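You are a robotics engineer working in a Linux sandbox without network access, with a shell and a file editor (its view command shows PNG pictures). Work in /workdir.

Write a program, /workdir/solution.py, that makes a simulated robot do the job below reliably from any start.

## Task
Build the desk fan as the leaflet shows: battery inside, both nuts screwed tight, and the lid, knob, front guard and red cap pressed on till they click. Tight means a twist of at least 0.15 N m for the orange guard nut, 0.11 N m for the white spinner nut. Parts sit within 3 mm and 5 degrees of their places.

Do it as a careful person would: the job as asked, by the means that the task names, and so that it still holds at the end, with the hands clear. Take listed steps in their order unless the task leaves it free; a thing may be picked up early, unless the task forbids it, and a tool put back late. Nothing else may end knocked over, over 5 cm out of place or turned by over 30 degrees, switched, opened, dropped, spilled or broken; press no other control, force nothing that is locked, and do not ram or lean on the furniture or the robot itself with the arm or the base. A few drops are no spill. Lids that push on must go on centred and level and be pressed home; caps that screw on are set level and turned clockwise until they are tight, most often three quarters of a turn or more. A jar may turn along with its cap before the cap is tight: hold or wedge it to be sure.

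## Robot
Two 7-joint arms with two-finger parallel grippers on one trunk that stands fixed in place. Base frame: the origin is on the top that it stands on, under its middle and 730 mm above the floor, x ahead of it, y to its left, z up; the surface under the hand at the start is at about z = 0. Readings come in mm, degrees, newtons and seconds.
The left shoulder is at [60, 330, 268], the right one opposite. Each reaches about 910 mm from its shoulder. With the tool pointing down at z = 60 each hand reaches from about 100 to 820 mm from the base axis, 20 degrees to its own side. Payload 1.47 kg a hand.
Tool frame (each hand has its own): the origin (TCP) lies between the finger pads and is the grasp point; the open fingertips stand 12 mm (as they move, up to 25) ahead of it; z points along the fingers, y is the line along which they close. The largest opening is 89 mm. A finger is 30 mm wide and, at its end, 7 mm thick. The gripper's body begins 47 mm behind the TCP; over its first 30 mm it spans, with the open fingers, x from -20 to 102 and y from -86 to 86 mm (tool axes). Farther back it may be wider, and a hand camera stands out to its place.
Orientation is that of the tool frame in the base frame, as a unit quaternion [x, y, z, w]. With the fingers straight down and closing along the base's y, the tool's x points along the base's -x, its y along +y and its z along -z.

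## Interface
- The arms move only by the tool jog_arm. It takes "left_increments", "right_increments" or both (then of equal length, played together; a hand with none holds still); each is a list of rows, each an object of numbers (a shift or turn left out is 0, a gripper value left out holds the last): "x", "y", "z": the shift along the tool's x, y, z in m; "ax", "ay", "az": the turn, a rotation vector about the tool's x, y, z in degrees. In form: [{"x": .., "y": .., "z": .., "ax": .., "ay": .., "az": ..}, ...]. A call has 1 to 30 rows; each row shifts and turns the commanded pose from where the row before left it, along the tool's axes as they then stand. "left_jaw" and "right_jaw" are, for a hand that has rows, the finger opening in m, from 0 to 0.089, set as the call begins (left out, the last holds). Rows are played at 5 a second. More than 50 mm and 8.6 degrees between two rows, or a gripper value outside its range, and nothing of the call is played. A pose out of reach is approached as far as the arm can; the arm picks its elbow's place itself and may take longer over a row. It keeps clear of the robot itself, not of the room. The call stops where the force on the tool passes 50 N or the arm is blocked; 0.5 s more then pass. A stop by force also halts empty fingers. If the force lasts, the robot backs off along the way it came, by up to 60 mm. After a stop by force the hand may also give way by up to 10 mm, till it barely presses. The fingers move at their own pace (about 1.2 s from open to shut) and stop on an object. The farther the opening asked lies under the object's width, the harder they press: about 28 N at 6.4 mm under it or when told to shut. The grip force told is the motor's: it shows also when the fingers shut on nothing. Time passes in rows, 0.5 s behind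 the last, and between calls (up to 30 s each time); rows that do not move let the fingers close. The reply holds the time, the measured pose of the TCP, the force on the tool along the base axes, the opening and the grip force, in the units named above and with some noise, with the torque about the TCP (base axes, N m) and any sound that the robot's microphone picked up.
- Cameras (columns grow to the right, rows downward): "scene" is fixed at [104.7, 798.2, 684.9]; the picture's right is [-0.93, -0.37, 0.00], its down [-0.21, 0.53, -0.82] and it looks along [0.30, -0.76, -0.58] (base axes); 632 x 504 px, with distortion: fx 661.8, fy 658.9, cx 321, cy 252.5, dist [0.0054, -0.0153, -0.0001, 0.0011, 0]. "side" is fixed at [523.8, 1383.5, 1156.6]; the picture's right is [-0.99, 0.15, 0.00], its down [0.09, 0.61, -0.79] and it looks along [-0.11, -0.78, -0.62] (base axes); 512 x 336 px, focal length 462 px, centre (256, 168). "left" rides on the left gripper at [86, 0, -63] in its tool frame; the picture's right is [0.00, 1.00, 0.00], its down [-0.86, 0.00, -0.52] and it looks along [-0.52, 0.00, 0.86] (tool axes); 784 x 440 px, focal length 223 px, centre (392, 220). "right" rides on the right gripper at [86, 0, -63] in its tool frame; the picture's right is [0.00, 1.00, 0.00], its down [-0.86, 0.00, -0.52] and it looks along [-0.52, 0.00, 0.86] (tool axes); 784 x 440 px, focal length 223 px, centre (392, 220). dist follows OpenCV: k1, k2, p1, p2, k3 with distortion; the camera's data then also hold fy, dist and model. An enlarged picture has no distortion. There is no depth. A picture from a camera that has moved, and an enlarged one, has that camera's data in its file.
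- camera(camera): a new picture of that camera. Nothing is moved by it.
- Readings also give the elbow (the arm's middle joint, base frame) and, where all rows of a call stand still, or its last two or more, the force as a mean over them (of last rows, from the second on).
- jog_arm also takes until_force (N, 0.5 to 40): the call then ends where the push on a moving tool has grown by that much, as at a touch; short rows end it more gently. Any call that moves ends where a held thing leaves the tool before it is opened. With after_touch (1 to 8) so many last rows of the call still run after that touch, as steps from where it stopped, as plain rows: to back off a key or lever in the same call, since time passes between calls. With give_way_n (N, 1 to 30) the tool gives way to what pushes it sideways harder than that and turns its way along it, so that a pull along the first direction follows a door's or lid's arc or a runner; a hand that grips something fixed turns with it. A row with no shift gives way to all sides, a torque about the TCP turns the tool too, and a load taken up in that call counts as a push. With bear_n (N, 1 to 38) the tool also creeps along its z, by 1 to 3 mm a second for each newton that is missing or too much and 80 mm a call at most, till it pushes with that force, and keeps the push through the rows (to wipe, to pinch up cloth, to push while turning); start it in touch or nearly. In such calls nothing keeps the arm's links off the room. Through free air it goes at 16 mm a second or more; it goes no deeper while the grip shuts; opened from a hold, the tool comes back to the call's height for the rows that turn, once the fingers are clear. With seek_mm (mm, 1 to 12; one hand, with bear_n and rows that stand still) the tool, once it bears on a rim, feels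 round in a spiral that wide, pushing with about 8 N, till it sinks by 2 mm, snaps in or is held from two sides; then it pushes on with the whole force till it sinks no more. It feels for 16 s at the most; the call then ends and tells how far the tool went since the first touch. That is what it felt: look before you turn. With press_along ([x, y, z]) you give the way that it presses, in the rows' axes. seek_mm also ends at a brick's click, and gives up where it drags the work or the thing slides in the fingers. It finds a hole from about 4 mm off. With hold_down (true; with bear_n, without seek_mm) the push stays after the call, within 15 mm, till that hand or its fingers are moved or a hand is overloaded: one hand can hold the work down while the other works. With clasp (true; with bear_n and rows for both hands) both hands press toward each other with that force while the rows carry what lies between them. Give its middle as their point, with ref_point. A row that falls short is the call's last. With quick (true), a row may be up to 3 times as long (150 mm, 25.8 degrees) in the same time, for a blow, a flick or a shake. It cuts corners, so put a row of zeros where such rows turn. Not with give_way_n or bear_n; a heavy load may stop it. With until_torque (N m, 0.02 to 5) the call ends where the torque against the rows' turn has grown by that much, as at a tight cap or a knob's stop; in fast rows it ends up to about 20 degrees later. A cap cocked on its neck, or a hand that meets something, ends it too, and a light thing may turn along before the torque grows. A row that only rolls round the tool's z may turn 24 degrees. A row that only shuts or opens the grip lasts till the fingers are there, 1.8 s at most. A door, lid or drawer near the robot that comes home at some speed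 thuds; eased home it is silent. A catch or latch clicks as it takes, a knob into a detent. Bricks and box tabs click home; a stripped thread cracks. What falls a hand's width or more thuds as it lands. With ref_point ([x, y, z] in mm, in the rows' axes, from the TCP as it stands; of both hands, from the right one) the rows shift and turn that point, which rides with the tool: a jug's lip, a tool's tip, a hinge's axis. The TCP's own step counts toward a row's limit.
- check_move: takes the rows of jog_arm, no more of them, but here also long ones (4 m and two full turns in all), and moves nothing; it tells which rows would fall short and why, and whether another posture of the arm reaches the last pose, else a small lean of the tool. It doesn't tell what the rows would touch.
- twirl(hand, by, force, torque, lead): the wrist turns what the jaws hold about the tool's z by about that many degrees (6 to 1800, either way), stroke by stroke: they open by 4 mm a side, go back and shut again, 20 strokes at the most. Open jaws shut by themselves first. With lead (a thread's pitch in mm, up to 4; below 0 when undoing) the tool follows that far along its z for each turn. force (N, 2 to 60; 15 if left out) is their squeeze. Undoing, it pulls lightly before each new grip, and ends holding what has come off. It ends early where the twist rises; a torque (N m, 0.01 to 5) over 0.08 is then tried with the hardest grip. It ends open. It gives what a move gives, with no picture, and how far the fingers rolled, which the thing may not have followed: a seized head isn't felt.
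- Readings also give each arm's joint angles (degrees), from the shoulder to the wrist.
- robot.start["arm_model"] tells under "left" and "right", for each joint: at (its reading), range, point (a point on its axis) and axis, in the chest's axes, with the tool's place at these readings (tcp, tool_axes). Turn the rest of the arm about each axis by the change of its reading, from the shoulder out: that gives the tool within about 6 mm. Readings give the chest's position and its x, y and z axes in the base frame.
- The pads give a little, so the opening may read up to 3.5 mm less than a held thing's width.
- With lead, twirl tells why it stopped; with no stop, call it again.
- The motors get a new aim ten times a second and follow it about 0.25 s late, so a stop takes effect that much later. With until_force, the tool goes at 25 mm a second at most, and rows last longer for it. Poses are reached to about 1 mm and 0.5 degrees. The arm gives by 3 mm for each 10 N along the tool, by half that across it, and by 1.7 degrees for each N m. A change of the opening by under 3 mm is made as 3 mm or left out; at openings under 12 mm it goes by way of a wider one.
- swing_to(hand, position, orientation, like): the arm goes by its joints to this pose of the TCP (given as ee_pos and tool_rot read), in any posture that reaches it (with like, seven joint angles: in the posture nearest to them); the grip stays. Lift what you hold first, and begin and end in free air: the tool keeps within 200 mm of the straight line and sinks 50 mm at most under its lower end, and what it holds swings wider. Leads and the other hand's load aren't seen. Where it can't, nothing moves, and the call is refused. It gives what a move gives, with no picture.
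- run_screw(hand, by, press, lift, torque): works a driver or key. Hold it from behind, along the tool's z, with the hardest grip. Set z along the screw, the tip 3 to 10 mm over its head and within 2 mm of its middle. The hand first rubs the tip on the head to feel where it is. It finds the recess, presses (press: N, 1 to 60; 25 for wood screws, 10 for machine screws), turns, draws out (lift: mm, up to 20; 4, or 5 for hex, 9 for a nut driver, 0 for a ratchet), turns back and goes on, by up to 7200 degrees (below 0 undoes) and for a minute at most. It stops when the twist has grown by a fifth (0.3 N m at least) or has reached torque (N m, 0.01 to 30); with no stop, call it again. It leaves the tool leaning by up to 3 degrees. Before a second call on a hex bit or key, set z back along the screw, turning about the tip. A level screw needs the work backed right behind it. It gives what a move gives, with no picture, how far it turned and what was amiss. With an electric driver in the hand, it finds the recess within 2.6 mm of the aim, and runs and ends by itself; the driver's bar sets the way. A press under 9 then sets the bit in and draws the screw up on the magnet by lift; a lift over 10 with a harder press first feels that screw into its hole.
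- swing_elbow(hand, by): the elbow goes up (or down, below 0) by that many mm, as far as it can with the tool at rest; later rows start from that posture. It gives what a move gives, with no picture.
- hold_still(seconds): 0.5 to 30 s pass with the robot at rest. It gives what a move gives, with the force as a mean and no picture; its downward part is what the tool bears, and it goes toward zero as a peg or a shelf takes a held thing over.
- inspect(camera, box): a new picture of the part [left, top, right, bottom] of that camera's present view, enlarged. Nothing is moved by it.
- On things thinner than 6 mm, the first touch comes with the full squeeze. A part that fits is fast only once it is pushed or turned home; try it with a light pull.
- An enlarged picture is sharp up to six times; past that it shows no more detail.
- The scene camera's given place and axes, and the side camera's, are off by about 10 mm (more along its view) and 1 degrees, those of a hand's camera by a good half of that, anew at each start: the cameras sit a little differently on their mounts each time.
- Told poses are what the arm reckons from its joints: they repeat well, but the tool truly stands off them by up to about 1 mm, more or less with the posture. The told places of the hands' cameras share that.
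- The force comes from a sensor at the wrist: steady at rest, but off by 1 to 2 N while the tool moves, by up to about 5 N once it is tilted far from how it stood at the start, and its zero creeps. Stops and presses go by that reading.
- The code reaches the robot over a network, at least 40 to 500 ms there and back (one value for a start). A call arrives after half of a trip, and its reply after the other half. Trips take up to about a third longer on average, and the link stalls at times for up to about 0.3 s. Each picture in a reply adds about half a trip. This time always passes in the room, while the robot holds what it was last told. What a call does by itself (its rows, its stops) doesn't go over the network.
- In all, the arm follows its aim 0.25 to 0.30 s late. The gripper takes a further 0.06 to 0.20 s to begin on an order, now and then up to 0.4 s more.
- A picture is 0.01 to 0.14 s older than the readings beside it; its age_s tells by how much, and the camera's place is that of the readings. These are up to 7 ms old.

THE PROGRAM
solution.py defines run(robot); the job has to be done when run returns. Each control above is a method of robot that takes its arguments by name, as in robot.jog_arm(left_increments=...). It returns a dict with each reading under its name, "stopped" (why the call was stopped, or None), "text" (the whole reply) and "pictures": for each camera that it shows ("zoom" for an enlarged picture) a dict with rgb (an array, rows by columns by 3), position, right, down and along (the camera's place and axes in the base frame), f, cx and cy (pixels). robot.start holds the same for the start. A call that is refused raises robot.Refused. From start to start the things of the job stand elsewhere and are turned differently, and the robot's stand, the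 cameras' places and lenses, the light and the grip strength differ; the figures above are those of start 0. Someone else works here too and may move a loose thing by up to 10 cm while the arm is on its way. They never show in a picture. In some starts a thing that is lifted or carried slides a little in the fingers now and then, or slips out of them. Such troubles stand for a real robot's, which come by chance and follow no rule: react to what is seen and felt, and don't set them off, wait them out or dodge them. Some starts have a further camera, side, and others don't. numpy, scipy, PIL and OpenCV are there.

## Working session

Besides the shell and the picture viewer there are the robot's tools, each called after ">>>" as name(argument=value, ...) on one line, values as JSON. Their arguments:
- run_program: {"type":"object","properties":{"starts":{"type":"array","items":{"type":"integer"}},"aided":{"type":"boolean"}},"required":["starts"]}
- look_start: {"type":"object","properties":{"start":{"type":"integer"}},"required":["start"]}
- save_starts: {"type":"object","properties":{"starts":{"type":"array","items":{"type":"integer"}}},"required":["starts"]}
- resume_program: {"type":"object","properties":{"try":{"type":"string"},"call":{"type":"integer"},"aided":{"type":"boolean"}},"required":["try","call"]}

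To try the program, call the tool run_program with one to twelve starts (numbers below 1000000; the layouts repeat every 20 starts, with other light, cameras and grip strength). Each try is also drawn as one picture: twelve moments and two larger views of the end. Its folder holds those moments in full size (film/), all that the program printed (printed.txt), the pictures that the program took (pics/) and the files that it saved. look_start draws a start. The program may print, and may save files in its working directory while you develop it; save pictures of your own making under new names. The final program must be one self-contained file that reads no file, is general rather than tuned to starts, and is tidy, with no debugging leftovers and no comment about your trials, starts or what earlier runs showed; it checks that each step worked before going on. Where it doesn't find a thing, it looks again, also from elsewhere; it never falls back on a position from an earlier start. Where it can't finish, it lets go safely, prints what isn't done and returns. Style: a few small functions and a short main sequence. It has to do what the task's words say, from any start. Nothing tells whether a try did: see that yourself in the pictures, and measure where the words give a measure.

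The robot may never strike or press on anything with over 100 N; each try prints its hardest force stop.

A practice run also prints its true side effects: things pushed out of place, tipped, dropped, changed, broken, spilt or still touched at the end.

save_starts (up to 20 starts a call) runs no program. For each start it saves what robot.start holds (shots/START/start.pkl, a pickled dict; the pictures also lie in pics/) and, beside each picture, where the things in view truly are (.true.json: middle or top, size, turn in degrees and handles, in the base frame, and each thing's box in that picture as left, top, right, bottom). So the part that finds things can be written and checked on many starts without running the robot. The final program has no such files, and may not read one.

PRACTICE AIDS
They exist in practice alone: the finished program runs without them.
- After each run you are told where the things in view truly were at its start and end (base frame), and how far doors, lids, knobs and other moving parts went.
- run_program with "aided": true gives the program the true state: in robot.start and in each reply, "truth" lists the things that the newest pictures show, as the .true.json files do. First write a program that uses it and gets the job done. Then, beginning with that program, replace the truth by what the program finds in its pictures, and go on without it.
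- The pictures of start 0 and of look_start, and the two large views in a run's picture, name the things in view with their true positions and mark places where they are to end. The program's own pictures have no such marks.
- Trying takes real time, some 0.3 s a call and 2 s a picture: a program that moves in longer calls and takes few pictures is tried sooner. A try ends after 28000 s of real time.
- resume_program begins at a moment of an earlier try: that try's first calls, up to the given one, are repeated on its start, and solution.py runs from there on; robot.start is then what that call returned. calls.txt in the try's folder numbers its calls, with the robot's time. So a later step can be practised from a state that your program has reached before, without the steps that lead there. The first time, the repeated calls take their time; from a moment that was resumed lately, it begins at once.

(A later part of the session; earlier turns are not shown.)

```bash
cd /workdir && cat src/a_geom.py src/b_parts.py src/c_vision.py
```

```text
from contextlib import suppress
from dataclasses import dataclass, replace

import cv2
import numpy as np
from scipy.optimize import least_squares
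from scipy.spatial.transform import Rotation

TRAY_Z = 4.
inv = np.linalg.inv
norm = np.linalg.norm


# ---------------------------------------------------------------- geometry

def frame(xyz=(0, 0, 0), yaw=0., tilt=(0, 0)):
    T = np.eye(4)
    turn = Rotation.from_rotvec([*tilt, 0], degrees=True) * Rotation.from_euler('z', yaw, degrees=True)
    T[:3] = np.c_[turn.as_matrix(), xyz]
    return T


def apply(T, points):
    return np.asarray(points, float) @ T[:3, :3].T + T[:3, 3]


def yaw_of(T):
    return np.degrees(np.arctan2(T[1, 0] - T[0, 1], T[0, 0] + T[1, 1]))


def tilt_of(T):
    return np.degrees(np.arctan2(norm(T[:2, 2]), T[2, 2]))


def upright(T):
    return frame(T[:3, 3], yaw_of(T))


def wrap(angle, period=360.):
    return (angle + period / 2) % period - period / 2


# An edge is a row of samples: place, tangent, the normals of the two faces that meet there, and a vector as long as its rounding.
# It shows where just one of them faces the camera: as the outline of a 'top' or an 'underside', as a mark seen from 'above'
# or 'below', or as the 'foot' of a wall.

def edge(xy, along, z, kind, rounding):
    along, up = np.c_[along, np.zeros(len(xy))], np.tile([0., 0., 1.], (len(xy), 1))
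    out = np.cross(along, up)
    face, side = {'top': (up, out), 'underside': (-up, out), 'above': (up, 0), 'below': (-up, 0), 'foot': (out - .15 * up, 0)}[kind]
    place = np.c_[xy, z * up[:, 2]] - rounding * (out + face)
    return np.stack(np.broadcast_arrays(place, along, face, side, rounding * out), 1)


def ring(r, z, kind='above', rounding=0., at=(0, 0), n=60):
    a = np.arange(n) * 2 * np.pi / n
    return edge(at + r * np.c_[np.cos(a), np.sin(a)], np.c_[-np.sin(a), np.cos(a)], z, kind, rounding)


def rect(x, y, z, kind='above', rounding=0., at=(0, 0), n=20, trim=.12):
    corners = np.array([[-x, -y], [x, -y], [x, y], [-x, y]]) / 2 + at
    runs = np.roll(corners, -1, 0) - corners
    xy = (corners[:, None] + np.linspace(trim, 1 - trim, n)[:, None] * runs[:, None]).reshape(-1, 2)
    return edge(xy, np.repeat(runs / norm(runs, axis=1, keepdims=True), n, 0), z, kind, rounding)


def flanks(r, low, high):
    """The two straight outlines of a cylinder: its axis, rounded by its radius."""
    return np.array([[(0, 0, z), (0, 0, way), (0, 0, 0), (0, 0, 0), (r, 0, 0)] for z in np.arange(low, high, .5) for way in (1, -1)])


def disc(r):
    return lambda x, y: np.hypot(x, y) < r


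def band(inner, outer):
    return lambda x, y: abs(np.hypot(x, y) - (inner + outer) / 2) < (outer - inner) / 2


def slab(length, width, at=(0, 0)):
    return lambda x, y: (abs(x - at[0]) < length / 2) & (abs(y - at[1]) < width / 2)


def vanes(x, y):
    r, a = np.hypot(x, y), np.radians(wrap(np.degrees(np.arctan2(y, x)), 120))
    return (r < 14) | (r * abs(np.sin(a)) < np.interp(r * np.cos(a), [12, 45, 62, 71, 72], [7, 22, 20, 9, -1]))


# ---------------------------------------------------------------- the kit
# Lengths are in mm. Each part has its origin in the middle of its underside.

@dataclass(frozen=True, eq=False)
class Part:
    name: str
    colour: str
    shape: object       # its plan
    level: float        # the height at which the plan is seen
    radius: float
    height: float
    edges: list
    period: int = 0     # the turn after which it looks the same, 0 if it is round
    sure: float = .88   # the share of its edges that has to match for a search to end
    bulk: list = ()     # further outlines that the hand has to keep clear of
    width: float = 0    # what the fingers span,
    tips: float = 0     # how high their tips stand,
    offset: float = 0   # how far from the middle,
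    turn: float = 0     # how they are turned,
    slack: float = 8    # and how far they may open at the seat
    seat: tuple = (0, 0, 0, 0)  # x, y, z and turn on the base
    onto: object = None  # what it is aimed at
    entry: float = 0    # how far over the seat it may first touch,
    rest: float = 0     # how far over it it lies before it is pressed or screwed home,
    lowest: float = -3  # and how low the hand goes in feeling for it
    clicks: bool = False
    torque: float = 0
    quarters: list = ()  # if it has fallen over: the height of its middle before and after each quarter turn that stands it up


def postures(part, wall, *marks):
    """A round part upside down, upright and on its side. The marks on its underside and its wall show once it has fallen over."""
    def tipped(by, shift, edges, **changes):
        turn = frame(tilt=(0, by))[:3, :3]
        return replace(part, edges=[edge @ turn.T + np.pad([shift], ((0, 4), (0, 0))) for edge in (*part.edges, *edges)], **changes)
    r, half = part.width / 2, part.height / 2
    return [tipped(180, (0, 0, part.height), marks, tips=4, quarters=[(half, r), (r, half)]), part,
            tipped(-90, (half, 0, r), (*marks, wall), tips=r - 7, quarters=[(r, half)], height=2 * r, period=360)]


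BAY, PIN, SHAFT = (-61.6, 21.9), (-61.4, -52.), (67.7, 0.)
BODY = [rect(215.3, 156.1, 33.4, 'top', 1, n=40), rect(215, 155.9, 3.6, 'foot', n=40),
        ring(32.2, 105.6, 'top', 1.8, SHAFT), ring(7, 128, at=SHAFT, n=20)]

BASE = Part('base', 'pale', lambda x, y: slab(215, 156)(x, y) & ~slab(62, 68, BAY)(x, y), 33, 133, 162,
            BODY + [rect(66.1, 72, 31.3, 'underside', at=BAY)], period=360,
            bulk=[rect(215, 156, 33.4, n=40, trim=0), ring(3, 162, at=SHAFT, n=4)])
SHUT_BASE = replace(BASE, shape=slab(215, 156),
                    edges=BODY + [rect(73.9, 79.3, 38.2, 'top', 1.4, BAY), rect(73.9, 79.3, 34.4, 'underside', 1.4, BAY)])
BATTERY = Part('battery', 'green', slab(70, 37), 14, 40, 19,
               [rect(70.3, 37.2, 19, 'top', 4.6), rect(70.3, 37.2, 0, 'underside', 4.6)], period=180, bulk=[rect(70, 37, 19, trim=0)],
               width=37, tips=12, slack=4, seat=(*BAY, 9.5, 90), onto=BASE, entry=25, rest=2.5, lowest=2.5)
SUNK_BATTERY = replace(BATTERY, edges=BATTERY.edges[:1])
ENDWISE_BATTERY = replace(BATTERY, width=70, tips=8, turn=90, slack=8)
FLIPPED_BATTERY = replace(ENDWISE_BATTERY, quarters=[(9.5, 18.5), (18.5, 9.5)])
EDGEWISE_BATTERY = replace(ENDWISE_BATTERY, height=37, tips=26, quarters=[(18.5, 9.5)],
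                           edges=[rect(70.3, 19, 37.2, 'top', 4.6), rect(70.3, 19, 0, 'underside', 4.6)])
LID = Part('lid', 'pale', slab(80, 74), 8, 55, 19,
           [rect(79.3, 73.9, 8.7, 'top', 1.4), rect(79.3, 73.9, 4.9, 'underside', 1.4), rect(33.4, 11.8, 19, 'top', 1.8, n=8)], period=180,
           bulk=[rect(79, 74, 8.7, trim=0)], width=12, tips=10.5, seat=(*BAY, 29.5, 90), onto=BASE, entry=5, rest=3, clicks=True)
KNOB = Part('knob', 'yellow', disc(14), 12, 14, 17, [ring(13.55, 17.4, 'top', 2.7), ring(13.55, 0, 'underside')],
            width=27, tips=5, seat=(*PIN, 34.5, 0), onto=SHUT_BASE, entry=11, rest=2, clicks=True)
REAR_GUARD = Part('rear guard', 'pale', band(80, 87), 38, 87, 40,
                  [ring(86.2, 40, n=120), ring(82.2, 40, n=120), ring(32, 3), ring(14.3, 3)],
                  sure=.7, width=4, tips=31, offset=84, seat=(*SHAFT, 105.4, 0), onto=SHUT_BASE, entry=19, rest=3)
GUARD_RIM = replace(REAR_GUARD, edges=REAR_GUARD.edges[:2])
GUARD_NUT = Part('guard nut', 'orange', band(14, 22), 12, 22, 14, [ring(22, 14.2), ring(14.2, 14.2), ring(22, .3, 'underside')],
                 width=44, tips=4, seat=(*SHAFT, 108.2, 0), onto=REAR_GUARD, entry=16, rest=6, torque=.22)
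BLADE = Part('blade', 'blue', vanes, 11, 72, 22, [ring(14, 22), ring(3.3, 22, n=24), ring(14, 0, 'underside', n=24)], period=120,
             sure=.7, bulk=[ring(70, 18), ring(45, 20)], width=28, tips=15.5, seat=(*SHAFT, 128, -90), onto=GUARD_NUT, entry=34)
SPINNER = Part('spinner nut', 'pale', disc(12), 17, 13, 21, [ring(13.1, 18.5, 'top', 2.7), ring(13.1, .5, 'underside')],
               width=26, tips=4, seat=(*SHAFT, 150, 0), onto=BLADE, entry=12, rest=6, torque=.16)
FRONT_GUARD = Part('front guard', 'blue', band(82, 90), 10, 90, 57,
                   [ring(22, 57), ring(8.45, 57, n=30), ring(90, 12, n=120), ring(82.4, 12, n=120)], bulk=[ring(80, 40), ring(52, 52)],
                   sure=.7, width=44, tips=47.5, seat=(*SHAFT, 138, 0), onto=GUARD_RIM, entry=8, rest=2, clicks=True)
CAP = Part('red cap', 'red', disc(19), 13, 19, 18, [ring(19, 16.6, 'top', 2.1), ring(19.1, 7.1, 'underside')],
           width=38, tips=9, seat=(*SHAFT, 188, 0), onto=FRONT_GUARD, entry=7, rest=2, clicks=True)
PARTS = [BATTERY, LID, KNOB, REAR_GUARD, GUARD_NUT, BLADE, SPINNER, FRONT_GUARD, CAP]
POSTURES = {BATTERY: [BATTERY, EDGEWISE_BATTERY],
            KNOB: postures(KNOB, flanks(13.55, 1, 15), ring(3.5, 0, 'below', n=40)),
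            SPINNER: postures(SPINNER, flanks(13.1, 2, 16), ring(3.3, 0, 'below', n=40)),
            CAP: postures(CAP, flanks(19, 8, 15), ring(6.5, 0, 'below', n=40), ring(19.1, 7.1, 'below'))}


# ---------------------------------------------------------------- seeing

HUES = {'red': (2, 11, .5), 'orange': (21, 7, .5), 'yellow': (47, 8, .6), 'green': (127, 45, .33), 'blue': (216, 14, .35)}


class View:
    """A picture together with the pose of the camera that took it."""

    def __init__(self, picture, camera):
        self.camera, self.f = camera, picture['f']
        self.centre = np.array([picture['cx'], picture['cy']]) - .5
        self.rgb = cv2.GaussianBlur(picture['rgb'].astype(np.float32), (0, 0), 1.)
        self.size = np.array(self.rgb.shape[1::-1])
        self.hidden = np.zeros(self.rgb.shape[:2], np.uint8)

    def project(self, points, nudge=np.eye(4)):
        """Pixels of the points, and how many pixels a millimetre spans there."""
        q = apply(inv(self.camera @ nudge), points)
        scale = self.f / np.maximum(q[..., 2], 1)
        return q[..., :2] * scale[..., None] + self.centre, scale

    def hide(self, points):
        """Edges are not looked for where a thing with these corners stands."""
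        cv2.fillConvexPoly(self.hidden, cv2.convexHull(np.clip(self.project(points)[0], -9999, 9999).astype(np.int32)), 1)

    def sample(self, uv):
        return cv2.remap(self.rgb, uv.astype(np.float32), None, cv2.INTER_LINEAR)


def hsv(rgb):
    return cv2.split(cv2.cvtColor(rgb / 255, cv2.COLOR_RGB2HSV))


def tint(rgb, colour):
    """The saturation of those pixels that have a colour's hue."""
    (hue, saturation, value), (middle, spread, _) = hsv(rgb), HUES[colour]
    return saturation * (abs(wrap(hue - middle)) < spread) * (value > .1)


def colour_map(rgb, colour):
    """How well each pixel fits a colour, from 0 to 1; 'pale' is any grey brighter than the tray."""
    if colour in HUES:
        return (tint(rgb, colour) > HUES[colour][2]).astype(np.float32)
    _, saturation, value = hsv(rgb)
    grey = (saturation < .3) & (value > .06)
    tray = np.percentile(value[grey], 15) if grey.any() else 1
    return (grey * np.clip((value / tray - 1.4) / .6, 0, 1)).astype(np.float32)


def edge_map(rgb):
    shade = np.log(rgb.mean(2) + 10)
    return np.minimum(np.hypot(cv2.Sobel(shade, -1, 1, 0), cv2.Sobel(shade, -1, 0, 1)) / .6, 1)


def spot(view, part, middle, half, z=TRAY_Z, outline=False, count=3):
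    """Rough poses of a part that stands at height z, found in a top view by its colour or its outline; the best first."""
    step, margin = (3., 30.) if part.radius > 100 else (2., 12.)
    k = int((part.radius + margin) / step)
    xs, ys = (m + np.arange(-int(h / step) - k, int(h / step) + k + 1) * step for m, h in zip(middle, np.broadcast_to(half, 2)))
    x, y = np.meshgrid(xs, ys)
    top = view.sample(view.project(np.dstack([x, y, x * 0 + z + part.level]))[0])
    seen = edge_map(top) if outline else colour_map(top, part.colour)
    grid = np.dstack([*np.meshgrid(*[np.arange(-k, k + 1) * step] * 2), np.zeros((2 * k + 1,) * 2)])
    yaws, scores = np.arange(0, part.period or 1, 4), []
    for yaw in yaws:
        inside = part.shape(*apply(frame(yaw=-yaw), grid).transpose(2, 0, 1)[:2])
        if outline:
            inside = cv2.morphologyEx(inside.astype(np.uint8), cv2.MORPH_GRADIENT, np.ones((3, 3))) > 0
        away = cv2.distanceTransform((~inside).astype(np.uint8), cv2.DIST_L2, 3) * step
        around = (away > 2) & (away < margin)
        scores.append(cv2.filter2D(seen, -1, inside / inside.sum() - around / around.sum())[k:-k, k:-k])
    best, turn, x, y = np.max(scores, 0), np.argmax(scores, 0), x[k:-k, k:-k], y[k:-k, k:-k]
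    found = []
    while len(found) < count and best.max() > .35:
        i = np.unravel_index(best.argmax(), best.shape)
        found.append(frame([x[i], y[i], z], yaws[turn[i]]))
        best[np.hypot(x - x[i], y - y[i]) < part.radius] = 0
    return found


def trace(view, part, pose, reach, nudge):
    """Search across each visible edge sample for the picture's edge: samples, pixels, normals, found."""
    points, tangents, faces, sides, rounding = np.concatenate(part.edges).transpose(1, 0, 2)
    to_camera = (inv(pose) @ view.camera @ nudge)[:3, 3] - points
    tangents = np.where((np.cross(tangents, to_camera) * sides).sum(1, keepdims=True) < 0, -tangents, tangents)
    bulge = np.cross(tangents, to_camera)
    points = points + bulge * (norm(rounding, axis=1) / norm(bulge, axis=1))[:, None]
    uv, scale = view.project(apply(pose, points), nudge)
    shown = ((to_camera * faces).sum(1) >= 0) != ((to_camera * sides).sum(1) > 0)
    shown &= (abs(uv - view.size / 2) < view.size / 2 - 5).all(1)
    shown[shown] = view.hidden[tuple(uv[shown].astype(int).T[::-1])] == 0
    points, uv = points[shown], uv[shown]
    if len(points) < 8:
        return points[:0], uv[:0], uv[:0], np.zeros(0, bool)
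    along = view.project(apply(pose, points + .1 * tangents[shown]), nudge)[0] - uv
    along /= norm(along, axis=1, keepdims=True)
    across = along[:, ::-1] * [1, -1]
    span = np.clip(reach * np.median(scale[shown]), 2.5, 100)
    s = np.arange(-np.ceil(span) - 4, np.ceil(span) + 4.1, .5)
    profile = sum(view.sample((uv + k * along)[:, None] + s[:, None] * across[:, None]) for k in (-3, -1.5, 0, 1.5, 3)) / 5
    slope, s = norm(profile[:, 8:-6] - profile[:, 6:-8], axis=2), s[8:-8]
    before, here, after = slope[:, :-2], slope[:, 1:-1], slope[:, 2:]
    merit = (here >= before) * (here >= after) * (here > 2.5) * np.sqrt(here) * np.exp(-(s / span) ** 2)
    if part.colour in HUES:
        own = tint(profile, part.colour)
        fading, outline = own[:, 16:] - own[:, :-16], np.c_[sides, rounding][shown].any(1, keepdims=True)
        merit *= np.where(outline, np.maximum(fading - .05, 0), .25 + abs(fading))
    at = np.arange(len(uv)), merit.argmax(1)
    offset = s[at[1]] + .25 * (before - after)[at] / np.minimum((before + after - 2 * here)[at], -1e-6)
    return points, uv + offset[:, None] * across, across, merit[at] > 0


def fit(views, part, pose, slack, reach=4., axes=None, camera_slack=(0,) * 6):
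    """Adjust a pose, and if asked the camera's mount, till the part's edges lie on those in the pictures.

    The slacks tell how far x, y, z (mm) and the turns about them (degrees) may be off, in the part's or the given axes.
    Returns the pose, the share of the edges that matched, and the mount's correction.
    """
    slack = np.r_[slack[:5], part.period and slack[5], camera_slack].astype(float)
    free, change, axes = slack > 0, np.zeros(12), pose if axes is None else axes
    within = inv(axes) @ pose

    def poses(x):
        change[free] = x
        return axes @ frame(change[:3], change[5], change[3:5]) @ within, frame(change[6:9], change[11], change[9:11])

    def misses(x):
        moved, nudge = poses(x)
        out = []
        for view, (points, target, across, found) in zip(views, traces):
            uv, scale = view.project(apply(moved, points[found]), nudge)
            out.append(((uv - target[found]) * across[found]).sum(1) / scale)
        return np.concatenate(out)

    def residuals(x):
        miss = misses(x) / max(span / 4, .2)
        return np.r_[np.sign(miss) * np.sqrt(np.log1p(miss ** 2)), x / slack[free] / 2]

    x = change[free]
    for span in np.geomspace(reach, .7, 3 + int(np.sqrt(3 * reach))):
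        moved, nudge = poses(x)
        traces = [trace(view, part, moved, span, nudge) for view in views]
        x = least_squares(residuals, x, max_nfev=8).x
    matched = (abs(misses(x)) < .5).sum() / max(sum(len(t[0]) for t in traces), 30)
    return poses(x)[0], matched, poses(x)[1]
```

```bash
cd /workdir && cat src/d_hand.py src/e_work.py; cat build.sh
```

```text
# ---------------------------------------------------------------- moving

FINGERS_DOWN = np.diag([-1., 1., -1., 1.])
SHOULDER = np.array([60., 330.])
TRAVEL_Z = 270.
STILL = [{'z': 0.}]


class Setback(Exception):
    """A step went wrong; it may be tried again."""


def tool(xyz, yaw):
    """Fingers down; at yaw 0 they close along y and the camera is on the robot's side."""
    return frame(xyz, yaw) @ FINGERS_DOWN


def raised(pose, by):
    return frame((0, 0, by)) @ pose


def backed(pose, by):
    return pose @ frame((0, 0, -by))


def fingertip(opening):
    """How far the fingertips stand ahead of the TCP: they swing on 55 mm links."""
    return np.sqrt(55 ** 2 - (opening / 2 - 9) ** 2) - 30


def pinch(part, tips, lean):
    """The tool with its fingertips at a place, spanning a part along y and leaning about that line."""
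    return backed(tool(tips, 0) @ frame(tilt=(0, lean)), fingertip(part.width))


def clearance(pose, opening, points):
    """How far the points stay from a hand that comes to a pose along its z."""
    tips, half = fingertip(opening), opening / 2
    # Fingertips, fingers, links, body, the box on its back, and the camera: x from, x to, half width, z of the front.
    boxes = np.array([(-16, 16, half + 7, tips), (-16, 16, half + 14, tips - 8), (-14, 14, half + 25, -12),
                      (-8, 8, 58 + opening / 3, -30), (-38, 38, 52, -44), (-56, 0, 17, -76), (0, 110, 15, -60)])
    x, y, z = apply(inv(pose), points).T[:, :, None]
    outside = np.array([np.maximum(boxes[:, 0] - x, x - boxes[:, 1]), abs(y) - boxes[:, 2], 4 * (z - boxes[:, 3])])
    return (norm(np.maximum(outside, 0), axis=0) + np.minimum(outside.max(0), 0)).min()


def camera_of(picture):
    return np.r_[np.c_[picture['right'], picture['down'], picture['along'], picture['position']], [[0, 0, 0, 1]]]


class Hand:
    def __init__(self, robot, side):
        self.robot, self.side, self.sign = robot, side, 1 if side == 'left' else -1
        self.shoulder, self.clicks = SHOULDER * (1, self.sign), 0
        self.read(robot.start)
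        self.lens = robot.start['pictures'][side]
        self.mount = self.told_mount = inv(self.pose) @ camera_of(self.lens)

    def call(self, control, **arguments):
        try:
            reply = getattr(self.robot, control)(**arguments)
        except self.robot.Refused as why:
            raise Setback(f'{control} was refused: {why}')
        self.clicks += 'snap' in reply['text'].partition('heard:')[2]
        return reply

    def read(self, reply):
        self.pose = frame(reply[self.side + '_ee_pos'])
        self.pose[:3, :3] = Rotation.from_quat(reply[self.side + '_tool_rot']).as_matrix()
        self.width, self.squeeze = reply[self.side + '_grip_width'], reply[self.side + '_grip_force']
        self.force = np.array(reply[self.side + '_wrist_force'])
        self.joints = reply[self.side + '_joint angles']
        return reply

    @property
    def xyz(self):
        return self.pose[:3, 3].copy()

    def heading(self, pose):
        return np.degrees(np.arctan2(*(pose[:2, 3] - self.shoulder)[::-1]))

    def wrist(self, pose):
        """How far the wrist is turned from the middle of its range, which ends with the camera facing the shoulder."""
        return wrap(yaw_of(pose @ FINGERS_DOWN) - self.heading(pose) - 180)

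    def strain(self, pose):
        """How awkward a pose is: the wrist near the end of its range, the arm folded or stretched, the tool leaning."""
        wrist, reach = abs(self.wrist(pose)), norm(backed(pose, 247)[:2, 3] - self.shoulder)
        return (max(wrist - 110, 0) / 2 + wrist / 100 + max(215 - reach, reach - 620, 0) / 2 + max(320 - reach, 0) / 50
                + tilt_of(pose @ FINGERS_DOWN) / 3)

    def jog(self, rows, jaw=None, **options):
        if jaw is not None:
            options[self.side + '_jaw'] = float(np.clip(jaw, 0, 89)) / 1000
        return self.read(self.call('jog_arm', **{self.side + '_increments': rows}, **options))

    def move(self, goal, step=45., jaw=None, settle=2, **options):
        """Go straight to a pose, turning the way round that the wrist allows. True if a touch ended it."""
        wrist, joint = self.wrist(self.pose), self.sign * self.joints[6]
        if abs(wrist) > 100:
            wrist = joint + wrap(wrist - joint)
        turn = self.wrist(goal) - wrist + self.heading(goal) - self.heading(self.pose)
        lean = Rotation.from_matrix((frame(yaw=-turn) @ goal @ inv(self.pose))[:3, :3]).as_rotvec(degrees=True)
        shift = goal[:3, 3] - self.xyz
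        n = int(np.ceil(max(norm(shift) / step, (abs(turn) + norm(lean)) / 8.3, 1)))
        share = np.cumsum(np.r_[0, .4, np.ones(n - 1), .4, .2]) / n
        start = Rotation.from_matrix(self.pose[:3, :3])
        path = [Rotation.from_euler('z', turn * s, degrees=True) * Rotation.from_rotvec(lean * s, degrees=True) * start for s in share]
        steps = [(*a.inv().apply(shift * s / 1000), *(a.inv() * b).as_rotvec(degrees=True))
                 for a, b, s in zip(path, path[1:], np.diff(share))]
        rows = [dict(zip(('x', 'y', 'z', 'ax', 'ay', 'az'), map(float, s))) for s in steps] + STILL * settle
        for first in range(0, len(rows), 30):
            stopped = self.jog(rows[first:first + 30], jaw, **options)['stopped']
            if stopped and 'as much as was asked' in stopped:
                return True
            if stopped:
                raise Setback(stopped)
        if norm(goal[:3, 3] - self.xyz) > 15 and settle:
            raise Setback('the hand fell short of its goal')

    def feel(self, goal):
        """Go slowly, and stop at a touch."""
        return self.move(goal, step=3, until_force=4.5)

    def align(self, goal, point=(0, 0, 0)):
        """The joints move in small jerks: try again till a point that rides with the tool stands right."""
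        for _ in range(5):
            if self.move(goal, step=5, until_force=6) or norm((apply(self.pose, point) - apply(goal, point))[:2]) < .35:
                break

    def rise(self):
        if self.xyz[2] < TRAVEL_Z - 5:
            self.move(backed(self.pose, TRAVEL_Z - self.xyz[2]), settle=0)

    def travel(self, goal, jaw=None):
        """Go up, across and down."""
        self.rise()
        if goal[2, 3] < TRAVEL_Z - 5:
            self.move(backed(goal, TRAVEL_Z - goal[2, 3]), jaw=jaw, settle=0)
        self.move(goal, jaw=jaw)

    def park(self):
        self.travel(tool((320, 420 * self.sign, 290), -90 * self.sign))

    def grip(self, opening):
        self.jog(STILL * 8, opening)

    def holds(self, part):
        return -3.5 < self.width - part.width < 2.5

    def take(self, part):
        self.grip(part.width - 9)
        if not self.holds(part):
            raise Setback(f'the fingers did not close on the {part.name}')

    def lift_elbow(self):
        with suppress(Setback):
            self.read(self.call('swing_elbow', hand=self.side, by=250))

    def press(self):
        """Push on in small steps till something clicks, then take the steps back."""
        clicks, unloaded = self.clicks, self.force[2]
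        for steps in range(1, 25):
            if self.jog([{'z': .0005}] * 3 + STILL * 2)['stopped']:
                return
            if self.clicks > clicks or self.force[2] - unloaded > 46:
                break
        self.jog([{'z': -.0005 * steps}] * 3 + STILL * 2)

    def look(self, part=None, pose=None, margin=10.):
        """A picture of the hand's camera, enlarged round a part if one is given."""
        size = np.array(self.lens['rgb'].shape[1::-1])
        box = np.r_[0, 0, size]
        if part:
            q = apply(inv(self.pose @ self.mount) @ pose, np.concatenate(part.edges)[:, 0])
            scale = self.lens['f'] / np.maximum(q[:, 2:], 1)
            uv = q[:, :2] * scale + [self.lens['cx'], self.lens['cy']]
            low, high = np.clip((uv - margin * scale).min(0), 0, size), np.clip((uv + margin * scale).max(0), 0, size)
            half = max(((high - low) / size).max(), 1 / 6) * size / 2
            middle = np.clip((low + high) / 2, half, size - half)
            box = np.r_[middle - half, middle + half]
        picture = self.call('inspect', camera=self.side, box=[int(round(b)) for b in box])['pictures']['zoom']
        self.pose[:3, :3] = (camera_of(picture) @ inv(self.told_mount))[:3, :3]
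        view = View(picture, self.pose @ self.mount)
        for side in (1, -1):
            view.hide(apply(self.pose, [(x, side * (self.width / 2 + y), z) for x in (-16, 16) for y in (-1, 13)
                                        for z in (-40, fingertip(self.width) + 1)]))
        return view


# ---------------------------------------------------------------- the work

# Slacks for a fit; the last two are in the axes of a tool that holds the part.
FLAT, LEVEL, FREE, CENTRED, SLID = (6, 6, 0, 0, 0, 6), (6, 6, 6, 0, 0, 6), (6, 6, 6, 8, 8, 6), (0, 3, 0, 0, 0, 3), (0, 3, 6, 0, 0, 3)
# The slanting camera sees a seat a little too near; this shift of the tool makes up for it.
AIM = frame((-.4, -.25, 0))
# Where the hand looks from (x and y from the base, and turn), and where it looks (half depth, half width, height, by outline).
LOOKOUTS = [(0, 0, 0), (0, 200, 0), (15, 200, 180), (15, 0, 180), (0, -120, 0), (15, -120, 180)]
SEARCHES = [(200, 480, TRAY_Z, False), (160, 90, 37, True), (200, 480, 40, False),
            (170, 170, 105, False), (170, 170, 150, False), (170, 170, 190, False), (320, 680, 0, False)]
# The tray's rim and the plane in front of the leaflet's stand, as seen from the base.
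TRAY, LEAFLET = (300, 760, (30, 0)), 215
SURROUNDINGS = np.r_[rect(*TRAY[:2], 4, at=TRAY[2], n=80, trim=0)[:, 0], [(LEAFLET, y, 100) for y in range(-500, 600, 10)]]


class Unfinished(Exception):
    """The job cannot go on."""


def around(radius, n):
    return [frame((radius * np.cos(a), radius * np.sin(a), 0)) for a in np.arange(n) * 4 * np.pi / n]


def best_fit(view, part, guesses, slack, reach=4.):
    return max((fit([view], part, guess, slack, reach)[:2] for guess in guesses), key=lambda found: found[1], default=(None, 0))


def explanations(guess, holder, far):
    """The ways in which a part may have moved as it lies or is held, the simplest first: a slack, and poses to start from."""
    sunk = lambda pose: [raised(pose, -by) for by in (0, 4, 8)]
    if holder is None:
        return [(FLAT, [upright(guess)]), (LEVEL, sunk(upright(guess))), (FREE, [guess])]
    tips, angles = backed(holder, -20), range(-12, 13, 3) if far else []
    pivoted = [tips @ frame(tilt=angle * axis) @ inv(tips) @ guess for axis in np.eye(2) for angle in angles if angle]
    return [(CENTRED, [guess]), (SLID, sunk(guess)), (LEVEL, [guess]), (FREE, [guess, *pivoted])]


def explain(views, part, guess, holder=None):
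    """The simplest pose near a guess that explains the pictures, and how well they can be explained at all."""
    fits = []
    for far in (False, True):
        fits += [(rank, *fit(views, part, start, slack, 10 if far else 4, holder)[:2])
                 for rank, (slack, starts) in enumerate(explanations(guess, holder, far)) for start in starts]
        fits = [found for found in fits if found[1][2, 3] > TRAY_Z - 9]
        best = max((found[2] for found in fits), default=0)
        if best > .85:
            break
    return min(fits, key=lambda found: (found[2] < best - .15, found[0], -found[2]), default=(0, guess))[1], best


def label_shows(view, battery):
    x, y = np.meshgrid(np.arange(-26, 26, .5), np.arange(-12, 12, .5))
    face = view.sample(view.project(apply(battery, np.dstack([x, y, x * 0 + BATTERY.height])))[0])
    return abs(np.diff(face[..., 0])).mean() > .025 * face[..., 1].mean()


def identify(view, part, guess):
    """The first of a part's postures that explains a picture about as well as any, and its pose."""
    guesses = upright(guess), upright(explain([view], part, guess)[0])
    turned = lambda lying: [guess @ frame(yaw=yaw) for guess in guesses for yaw in range(0, lying.period or 1, 20)]
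    fits = [(lying, *best_fit(view, lying, turned(lying), LEVEL, 6)) for lying in POSTURES[part]]
    lying, pose, _ = next(found for found in fits if found[2] > max(other[2] for other in fits) - .1)
    return FLIPPED_BATTERY if lying is BATTERY and not label_shows(view, pose) else lying, pose


def glimpse_base(view, middle, half):
    """The base as a camera sees it whose place is only roughly known."""
    guesses = [guess for z in (-12, TRAY_Z, 20) for guess in spot(view, BASE, middle, half, z, count=1)]
    pose, matched = best_fit(view, BASE, guesses, (5, 5, 15, 0, 0, 3), 8)
    return pose if matched > .4 else None


class Bench:
    """The two hands, and what is known of the fan and its parts."""

    def __init__(self, robot):
        self.hands = [Hand(robot, 'left'), Hand(robot, 'right')]
        self.hand, self.held = self.hands[1], None
        self.base, self.places, self.homes, self.fitted = frame((330, 0, TRAY_Z)), {}, {}, []

    def use(self, hand):
        if hand is not self.hand:
            self.hand.park()
        self.hand = hand

    def turn_to(self, part):
        """Use the nearer arm, unless the part lies right at its foot."""
        distance = lambda hand: norm(self.places[part.name][:2, 3] - hand.shoulder)
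        self.use(min(self.hands, key=lambda hand: (distance(hand) < 135, distance(hand))))

    def seat(self, part):
        return self.base @ frame(part.seat[:3], part.seat[3])

    def seated(self, part, above):
        pose = self.places[part.name]
        error = (pose - self.seat(part))[:3, 3]
        return norm(error[:2]) < 6 and -6 < error[2] + part.radius * np.radians(tilt_of(pose)) < above + 3

    # Finding things

    def lookouts(self):
        for x, y, yaw in LOOKOUTS:
            self.hand.travel(tool(self.base[:3, 3] + (x, y * self.hand.sign, 285), yaw))
            yield self.hand.look()

    def calibrate(self, base):
        """See the base from all sides, from far and near, to learn how the camera truly sits on the hand."""
        hand, views, rough = self.hand, [], []
        for x, y, z, yaw in ((-15, 70, 270, 0), (-15, -70, 270, 0), (-60, 0, 160, 90), (15, -70, 270, 180), (15, 70, 270, 180), (-60, 0, 160, 270)):
            hand.travel(tool((base[0, 3] + x, base[1, 3] + y * hand.sign, z), yaw * hand.sign))
            views.append(hand.look(BASE, base, 35))
            if z == TRAVEL_Z:
                rough.append((glimpse_base(views[-1], base[:2, 3], 45), views[-1].camera[:3, :3]))
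                if rough[-1][0] is None:
                    return False
        base = np.mean([seen for seen, _ in rough], 0)
        base = frame([*base[:2, 3], TRAY_Z], yaw_of(base))
        shift = frame(np.mean([(base - seen)[:3, 3] @ axes for seen, axes in rough], 0))
        for view in views:
            view.camera = view.camera @ shift
        base, matched, nudge = fit(views, BASE, base, FLAT, camera_slack=(5, 5, 5, 1, 1, 1))
        if matched > .6:
            self.base, hand.mount = base, hand.mount @ shift @ nudge
< truncated lines 316-333 >
...ef settled(self, pose):
        """A part that seems to be near the tray or the table is taken to lie on it."""
        floor = TRAY_Z * slab(*TRAY)(*(inv(self.base) @ pose)[:2, 3])
        return raised(pose, floor - pose[2, 3]) if pose[2, 3] < floor + 8 else pose

    def measure(self, part, guess, holder=None):
        """A part's pose in a new picture."""
        part = self.visible(part, guess)
        pose, matched = explain([self.hand.look(part, guess)], part, guess, holder)
        if matched < .65:
            raise Setback(f'the {part.name} is not where it was expected')
        self.places[part.name] = pose
        return pose

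    def examine(self, part, guess):
        """How well a part shows near a guess, its posture and its pose. Off the tray, a second picture from aside gives its height."""
        hand, lying, pose = self.hand, self.visible(part, guess), guess
        plausible = lambda: norm((pose - guess)[:3, 3]) < 45 and (inv(self.base) @ pose)[0, 3] < LEAFLET - 15
        view = hand.look(lying, guess, 15)
        if lying in POSTURES:
            lying, pose = identify(view, lying, guess)
        pose, matched = explain([view], lying, self.settled(pose))
        if matched > .65 and plausible() and (pose[2, 3] > TRAY_Z + 8 or SHUT_BASE.shape(*(inv(self.base) @ pose)[:2, 3])):
            hand.rise()
            views, aside = [hand.look(lying, pose)], frame((0, 60 * hand.sign, 0))
            hand.move(aside @ hand.pose)
            views.append(hand.look(lying, pose, 25))
            hand.move(inv(aside) @ hand.pose)
            pose, matched = explain(views, lying, pose)
        return matched * plausible(), lying, pose

    def guesses(self, part):
        """Where a part was last, then what looks like it on the tray, on top of the fan and on the table."""
        if part.name in self.places:
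            yield self.places[part.name]
        for view in self.lookouts():
            for depth, width, z, outline in SEARCHES:
                yield from spot(view, part, self.base[:2, 3] + (200 - depth, 0), (depth, width), z, outline)

    def find(self, part):
        """Take the first sure sighting of a part, else the best one. Returns its posture."""
        best = .65, None, None
        for guess in self.guesses(part):
            best = max(best, self.examine(part, guess), key=lambda sighting: sighting[0])
            if best[0] > part.sure:
                break
        if best[1] is None:
            raise Unfinished(f'the {part.name} was not found')
        _, lying, self.places[part.name] = best
        return lying

    def sight(self, anchor):
        """Correct the fan's place by one of its parts."""
        seat = self.seat(anchor)
        pose, matched = best_fit(self.hand.look(anchor, seat, 18), anchor, [shift @ seat for shift in around(0, 1) + around(7, 7)], FLAT)
        if matched < .38:
            for guess in spot(self.hand.look(), anchor, seat[:2, 3], 130, seat[2, 3], count=1):
                pose, matched = best_fit(self.hand.look(anchor, guess), anchor, [guess, guess @ frame(yaw=180)], FLAT)
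        if matched < .38:
            raise Setback(f'the {anchor.name} is not where it was expected')
        self.base = pose if anchor.name == 'base' else frame((pose - seat)[:3, 3]) @ self.base

    # Picking up and putting down

    def obstacles(self, but):
        things = [(part, self.seat(part) if part is BASE or part in self.fitted else self.places[part.name])
                  for part in [BASE] + PARTS if part.name != but.name]
        return np.concatenate([apply(self.base, SURROUNDINGS), *(ring(65, 200, at=hand.shoulder)[:, 0] for hand in self.hands),
                               *(apply(pose, np.concatenate([*part.edges, *part.bulk])[:, 0]) for part, pose in things)])

    def merit(self, part, pose, obstacles):
        room = clearance(pose, part.width + 14, obstacles)
        return 3 * min(room, 3) + min(room, 15) + min(room, 40) / 10 - self.hand.strain(pose)

    def best_grasp(self, part, leans=(0, -8, 8, -15, 15, -24, 24)):
        """The pose of the tool in the part's frame that leaves the most room, there and at the seat."""
        obstacles, place = self.obstacles(part), self.places[part.name]
        grasps = [frame(yaw=yaw + part.turn) @ pinch(part, (0, side, part.tips + max(15 * np.sin(np.radians(abs(lean))) - 1.5, 0)), lean)
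                  for lean in leans for yaw in range(0, 360, part.period or 15) for side in {part.offset, -part.offset}]
        seats = [self.seat(part) @ frame(yaw=yaw) for yaw in range(0, 360, part.period or 90)]
        return max(grasps, key=lambda grasp: self.merit(part, place @ grasp, obstacles)
                   + max(self.merit(part, seat @ grasp, obstacles) for seat in seats) / (2 if part.period else 5))

    def reach_for(self, part, grasp):
        """Bring the open fingers round a part, checking its place on the way."""
        hand, planned = self.hand, self.places[part.name]
        place = self.measure(part, planned)
        if norm((place - planned)[:3, 3]) > 8:
            raise Setback(f'the {part.name} has moved')
        hand.align(backed(place @ grasp, part.height - part.tips + 8))
        if hand.feel(place @ grasp):
            raise Setback(f'the fingers met something beside the {part.name}')
        if norm((self.measure(part, place) - place)[:3, 3]) > 3:
            raise Setback(f'the {part.name} has moved')

    def pick(self, part):
        hand, grasp = self.hand, self.best_grasp(part)
        above = backed(self.places[part.name] @ grasp, 45)
        if clearance(above, part.width + 14, self.obstacles(part)) < 0:
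            raise Setback(f'there is no room to take the {part.name}')
        hand.travel(above, jaw=part.width + 14)
        self.reach_for(part, grasp)
        place = self.places[part.name]
        if place[2, 3] < TRAY_Z + 3:
            self.homes[part.name] = upright(place)
        hand.take(part)
        if hand.move(backed(hand.pose, 30), step=5, until_force=4.5):
            hand.feel(place @ grasp)
            raise Setback(f'the {part.name} is caught')
        self.held = inv(backed(hand.pose, -30)) @ place
        self.check_hold(part)

    def check_hold(self, part):
        hand = self.hand
        if not hand.holds(part):
            raise Setback(f'the {part.name} slipped out of the fingers')
        pose = self.measure(part, hand.pose @ self.held, hand.pose)
        self.held = inv(hand.pose) @ pose

    def let_go(self, part):
        hand, self.held = self.hand, None
        hand.grip(max(hand.width, part.width + part.slack))
        if hand.xyz[2] < TRAVEL_Z - 25:
            hand.move(backed(hand.pose, 25), step=10, settle=0)
            hand.move(backed(hand.pose, 20), jaw=part.width + 14)

    def put_down(self, part):
        """Set what the hand may still hold on the part's place on the tray, and draw back."""
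        if self.held is not None:
            self.places[part.name] = home = self.homes[part.name]
            if self.hand.width > .5 and self.hand.squeeze > 3:
                self.hand.travel(raised(home @ inv(self.held), 25))
                self.hand.feel(raised(home @ inv(self.held), -4))
        self.let_go(part)

    def make_room(self):
        """If the fingers cannot get at the battery's sides, take it by its ends and set it aside."""
        obstacles, place = self.obstacles(BATTERY), self.places[BATTERY.name]
        grasp = self.best_grasp(BATTERY)
        room = lambda pose: clearance(pose @ grasp, BATTERY.width + 14, obstacles)
        if room(place) < 1 and not self.seated(BATTERY, 20):
            self.pick(ENDWISE_BATTERY)
            spots = [shift @ frame((*place[:2, 3], TRAY_Z), yaw_of(place)) for radius in (20, 35, 50) for shift in around(radius, 15)]
            self.homes[BATTERY.name] = max(spots, key=lambda pose: min(room(pose), 10, clearance(pose @ inv(self.held), 84, obstacles)))
            self.put_down(ENDWISE_BATTERY)

    def free_spot(self, part):
        """A place on the table past the tray's end where the hand has room to lean towards and away from its shoulder."""
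        hand, obstacles = self.hand, self.obstacles(part)
        grid = [(x, y * hand.sign, -TRAY_Z) for x in range(-70, 170, 20) for y in (460, 485, 510)]
        spots = [frame(xyz, hand.heading(frame(xyz)) + yaw) for xyz in apply(self.base, grid) for yaw in range(130, 231, 25)]
        return max(spots, key=lambda spot: sum(self.merit(part, spot @ pinch(part, (0, 0, 10), lean), obstacles) for lean in (-30, 0, 60)))

    def stand_up(self, part):
        """Carry a part that has fallen over to a free spot, and tip it there by quarter turns."""
        hand, spot = self.hand, self.free_spot(part)
        self.pick(part)
        self.homes[part.name] = spot @ frame(yaw=-yaw_of(inv(self.held) @ FINGERS_DOWN))
        self.put_down(part)
        for before, after in part.quarters:
            grasp = pinch(part, (after - 12, 0, 9.5), -30)
            tipped = spot @ frame((0, 0, after), tilt=(0, 90)) @ raised(grasp, -before)
            hand.move(raised(spot @ grasp, 12))
            hand.feel(spot @ grasp)
            hand.take(part)
            hand.move(raised(spot @ grasp, 15))
            hand.move(raised(tipped, 15))
            hand.feel(raised(tipped, -2))
            hand.grip(part.width + 14)
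        hand.move(spot @ pinch(part, (0, 0, 60), 0))
        hand.lift_elbow()

    # Fitting

    def set_on(self, part):
        """Lower the held part onto its seat; where it lands on a rim, lift it a little and try close by, anew at each rim."""
        hand, obstacles = self.hand, self.obstacles(part)
        turn = max((frame(yaw=yaw) for yaw in range(0, 360, part.period or 15)),
                   key=lambda turn: self.merit(part, self.seat(part) @ turn @ inv(self.held), obstacles))
        goal = lambda above: raised(self.seat(part) @ turn @ inv(self.held) @ AIM, above)
        hand.travel(goal(TRAVEL_Z - goal(0)[2, 3]))
        self.check_hold(part)
        self.sight(part.onto)
        hand.move(goal(part.entry + 12))
        self.check_hold(part)
        shifts, above, tries = around(0, 1) + around(.8, 5) + around(1.4, 5) + around(2, 5), part.entry, 0
        for _ in shifts:
            hand.align(shifts[tries] @ goal(above + 3), self.held[:3, 3])
            hand.feel(shifts[tries] @ goal(part.lowest))
            self.check_hold(part)
            if self.seated(part, part.rest):
                return
            pose = self.places[part.name]
            height = (pose - self.seat(part))[2, 3]
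            before, above = above, min(height + part.radius * np.radians(tilt_of(pose)), part.entry + 2)
            tries = 0 if above < before - 5 else tries + 1
            hand.move(raised(hand.pose, above + 3 - height), step=5)
        raise Setback(f'the {part.name} did not go onto its seat')

    def press(self, part):
        """Press on the part's top with shut fingers."""
        hand = self.hand
        top = apply(self.places[part.name], (0, 0, part.height + fingertip(0)))
        obstacles = self.obstacles(part)
        top = max((tool(top, yaw) for yaw in range(0, 360, 15)), key=lambda pose: self.merit(part, pose, obstacles))
        hand.grip(0)
        (hand.move if norm((top - hand.pose)[:2, 3]) < 40 else hand.travel)(raised(top, 25))
        hand.align(raised(top, 8))
        hand.feel(raised(top, -6))
        hand.press()
        hand.move(raised(top, 30), jaw=part.width + 14)

    def tighten(self, part):
        hand, grasp = self.hand, self.best_grasp(part, leans=[0])
        above = raised(self.places[part.name] @ grasp, 45)
        (hand.move if norm((above - hand.pose)[:2, 3]) < 40 else hand.travel)(above, jaw=part.width + 14)
        self.reach_for(part, grasp)
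        for _ in range(4):
            stopped = hand.read(hand.call('twirl', hand=hand.side, by=1080, lead=1., torque=part.torque))['stopped']
            if stopped:
                break
        hand.move(raised(hand.pose, 45))
        self.measure(part, self.seat(part))
        if 'the torque asked for' not in (stopped or '') or not self.seated(part, 0):
            raise Setback(f'the {part.name} did not come tight')

    def place(self, part):
        self.turn_to(part)
        if part is BATTERY:
            self.make_room()
        self.pick(part)
        self.set_on(part)
        self.let_go(part)
        self.measure(part, self.places[part.name])
        if not self.seated(part, part.rest):
            raise Setback(f'the {part.name} does not sit right')

    def recover(self, part):
        """Free the hand, find out anew where the part and its neighbours are, and stand it up if it has fallen over."""
        self.hand.lift_elbow()
        self.put_down(part)
        lying = self.find(part)
        for loose in PARTS[PARTS.index(part) + 1:]:
            if norm((self.places[loose.name] - self.places[part.name])[:3, 3]) < loose.radius + part.radius + 50:
                with suppress(Unfinished):
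                    self.find(loose)
        if lying.quarters:
            self.turn_to(part)
            self.stand_up(lying)
            if self.find(part).quarters:
                raise Setback(f'the {part.name} does not stand upright')
        if norm((self.places[part.name] - self.seat(part))[:2, 3]) < 20:
            self.hand.rise()
            self.sight(BASE if part in (BATTERY, LID) else SHUT_BASE)

    def build(self, part):
        heard = lambda: sum(hand.clicks for hand in self.hands)
        before = heard()
        clicked = lambda: part.clicks and heard() > before
        for attempt in range(8):
            try:
                if attempt:
                    self.recover(part)
                if not self.seated(part, part.rest):
                    self.place(part)
                if part.torque:
                    self.tighten(part)
                if part.clicks and not clicked():
                    self.press(part)
                if clicked() or not part.clicks:
                    return
            except Setback:
                if clicked():
                    return self.let_go(part)
        self.put_down(part)
        raise Unfinished(f'the {part.name} could not be fitted')


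def run(robot):
    bench = Bench(robot)
    try:
        bench.survey()
        for part in PARTS:
            bench.build(part)
            bench.fitted.append(part)
    except (Unfinished, Setback) as why:
        print(f'Not done: {", ".join(part.name for part in PARTS if part not in bench.fitted)}, because {why}.')
    with suppress(Setback):
        bench.hand.park()
#!/bin/bash
# build.sh main [nodebug | state.pkl]
cd /workdir/src
cat a_geom.py b_parts.py c_vision.py d_hand.py $1 > ../solution.py
if [ "$2" != nodebug ]; then cat z_debug.py >> ../solution.py; fi
if [ -f "/workdir/$2" ]; then echo "_STATE = '$(base64 -w0 /workdir/$2)'" >> ../solution.py; fi
python3 -m py_compile ../solution.py; wc -l ../solution.py
```

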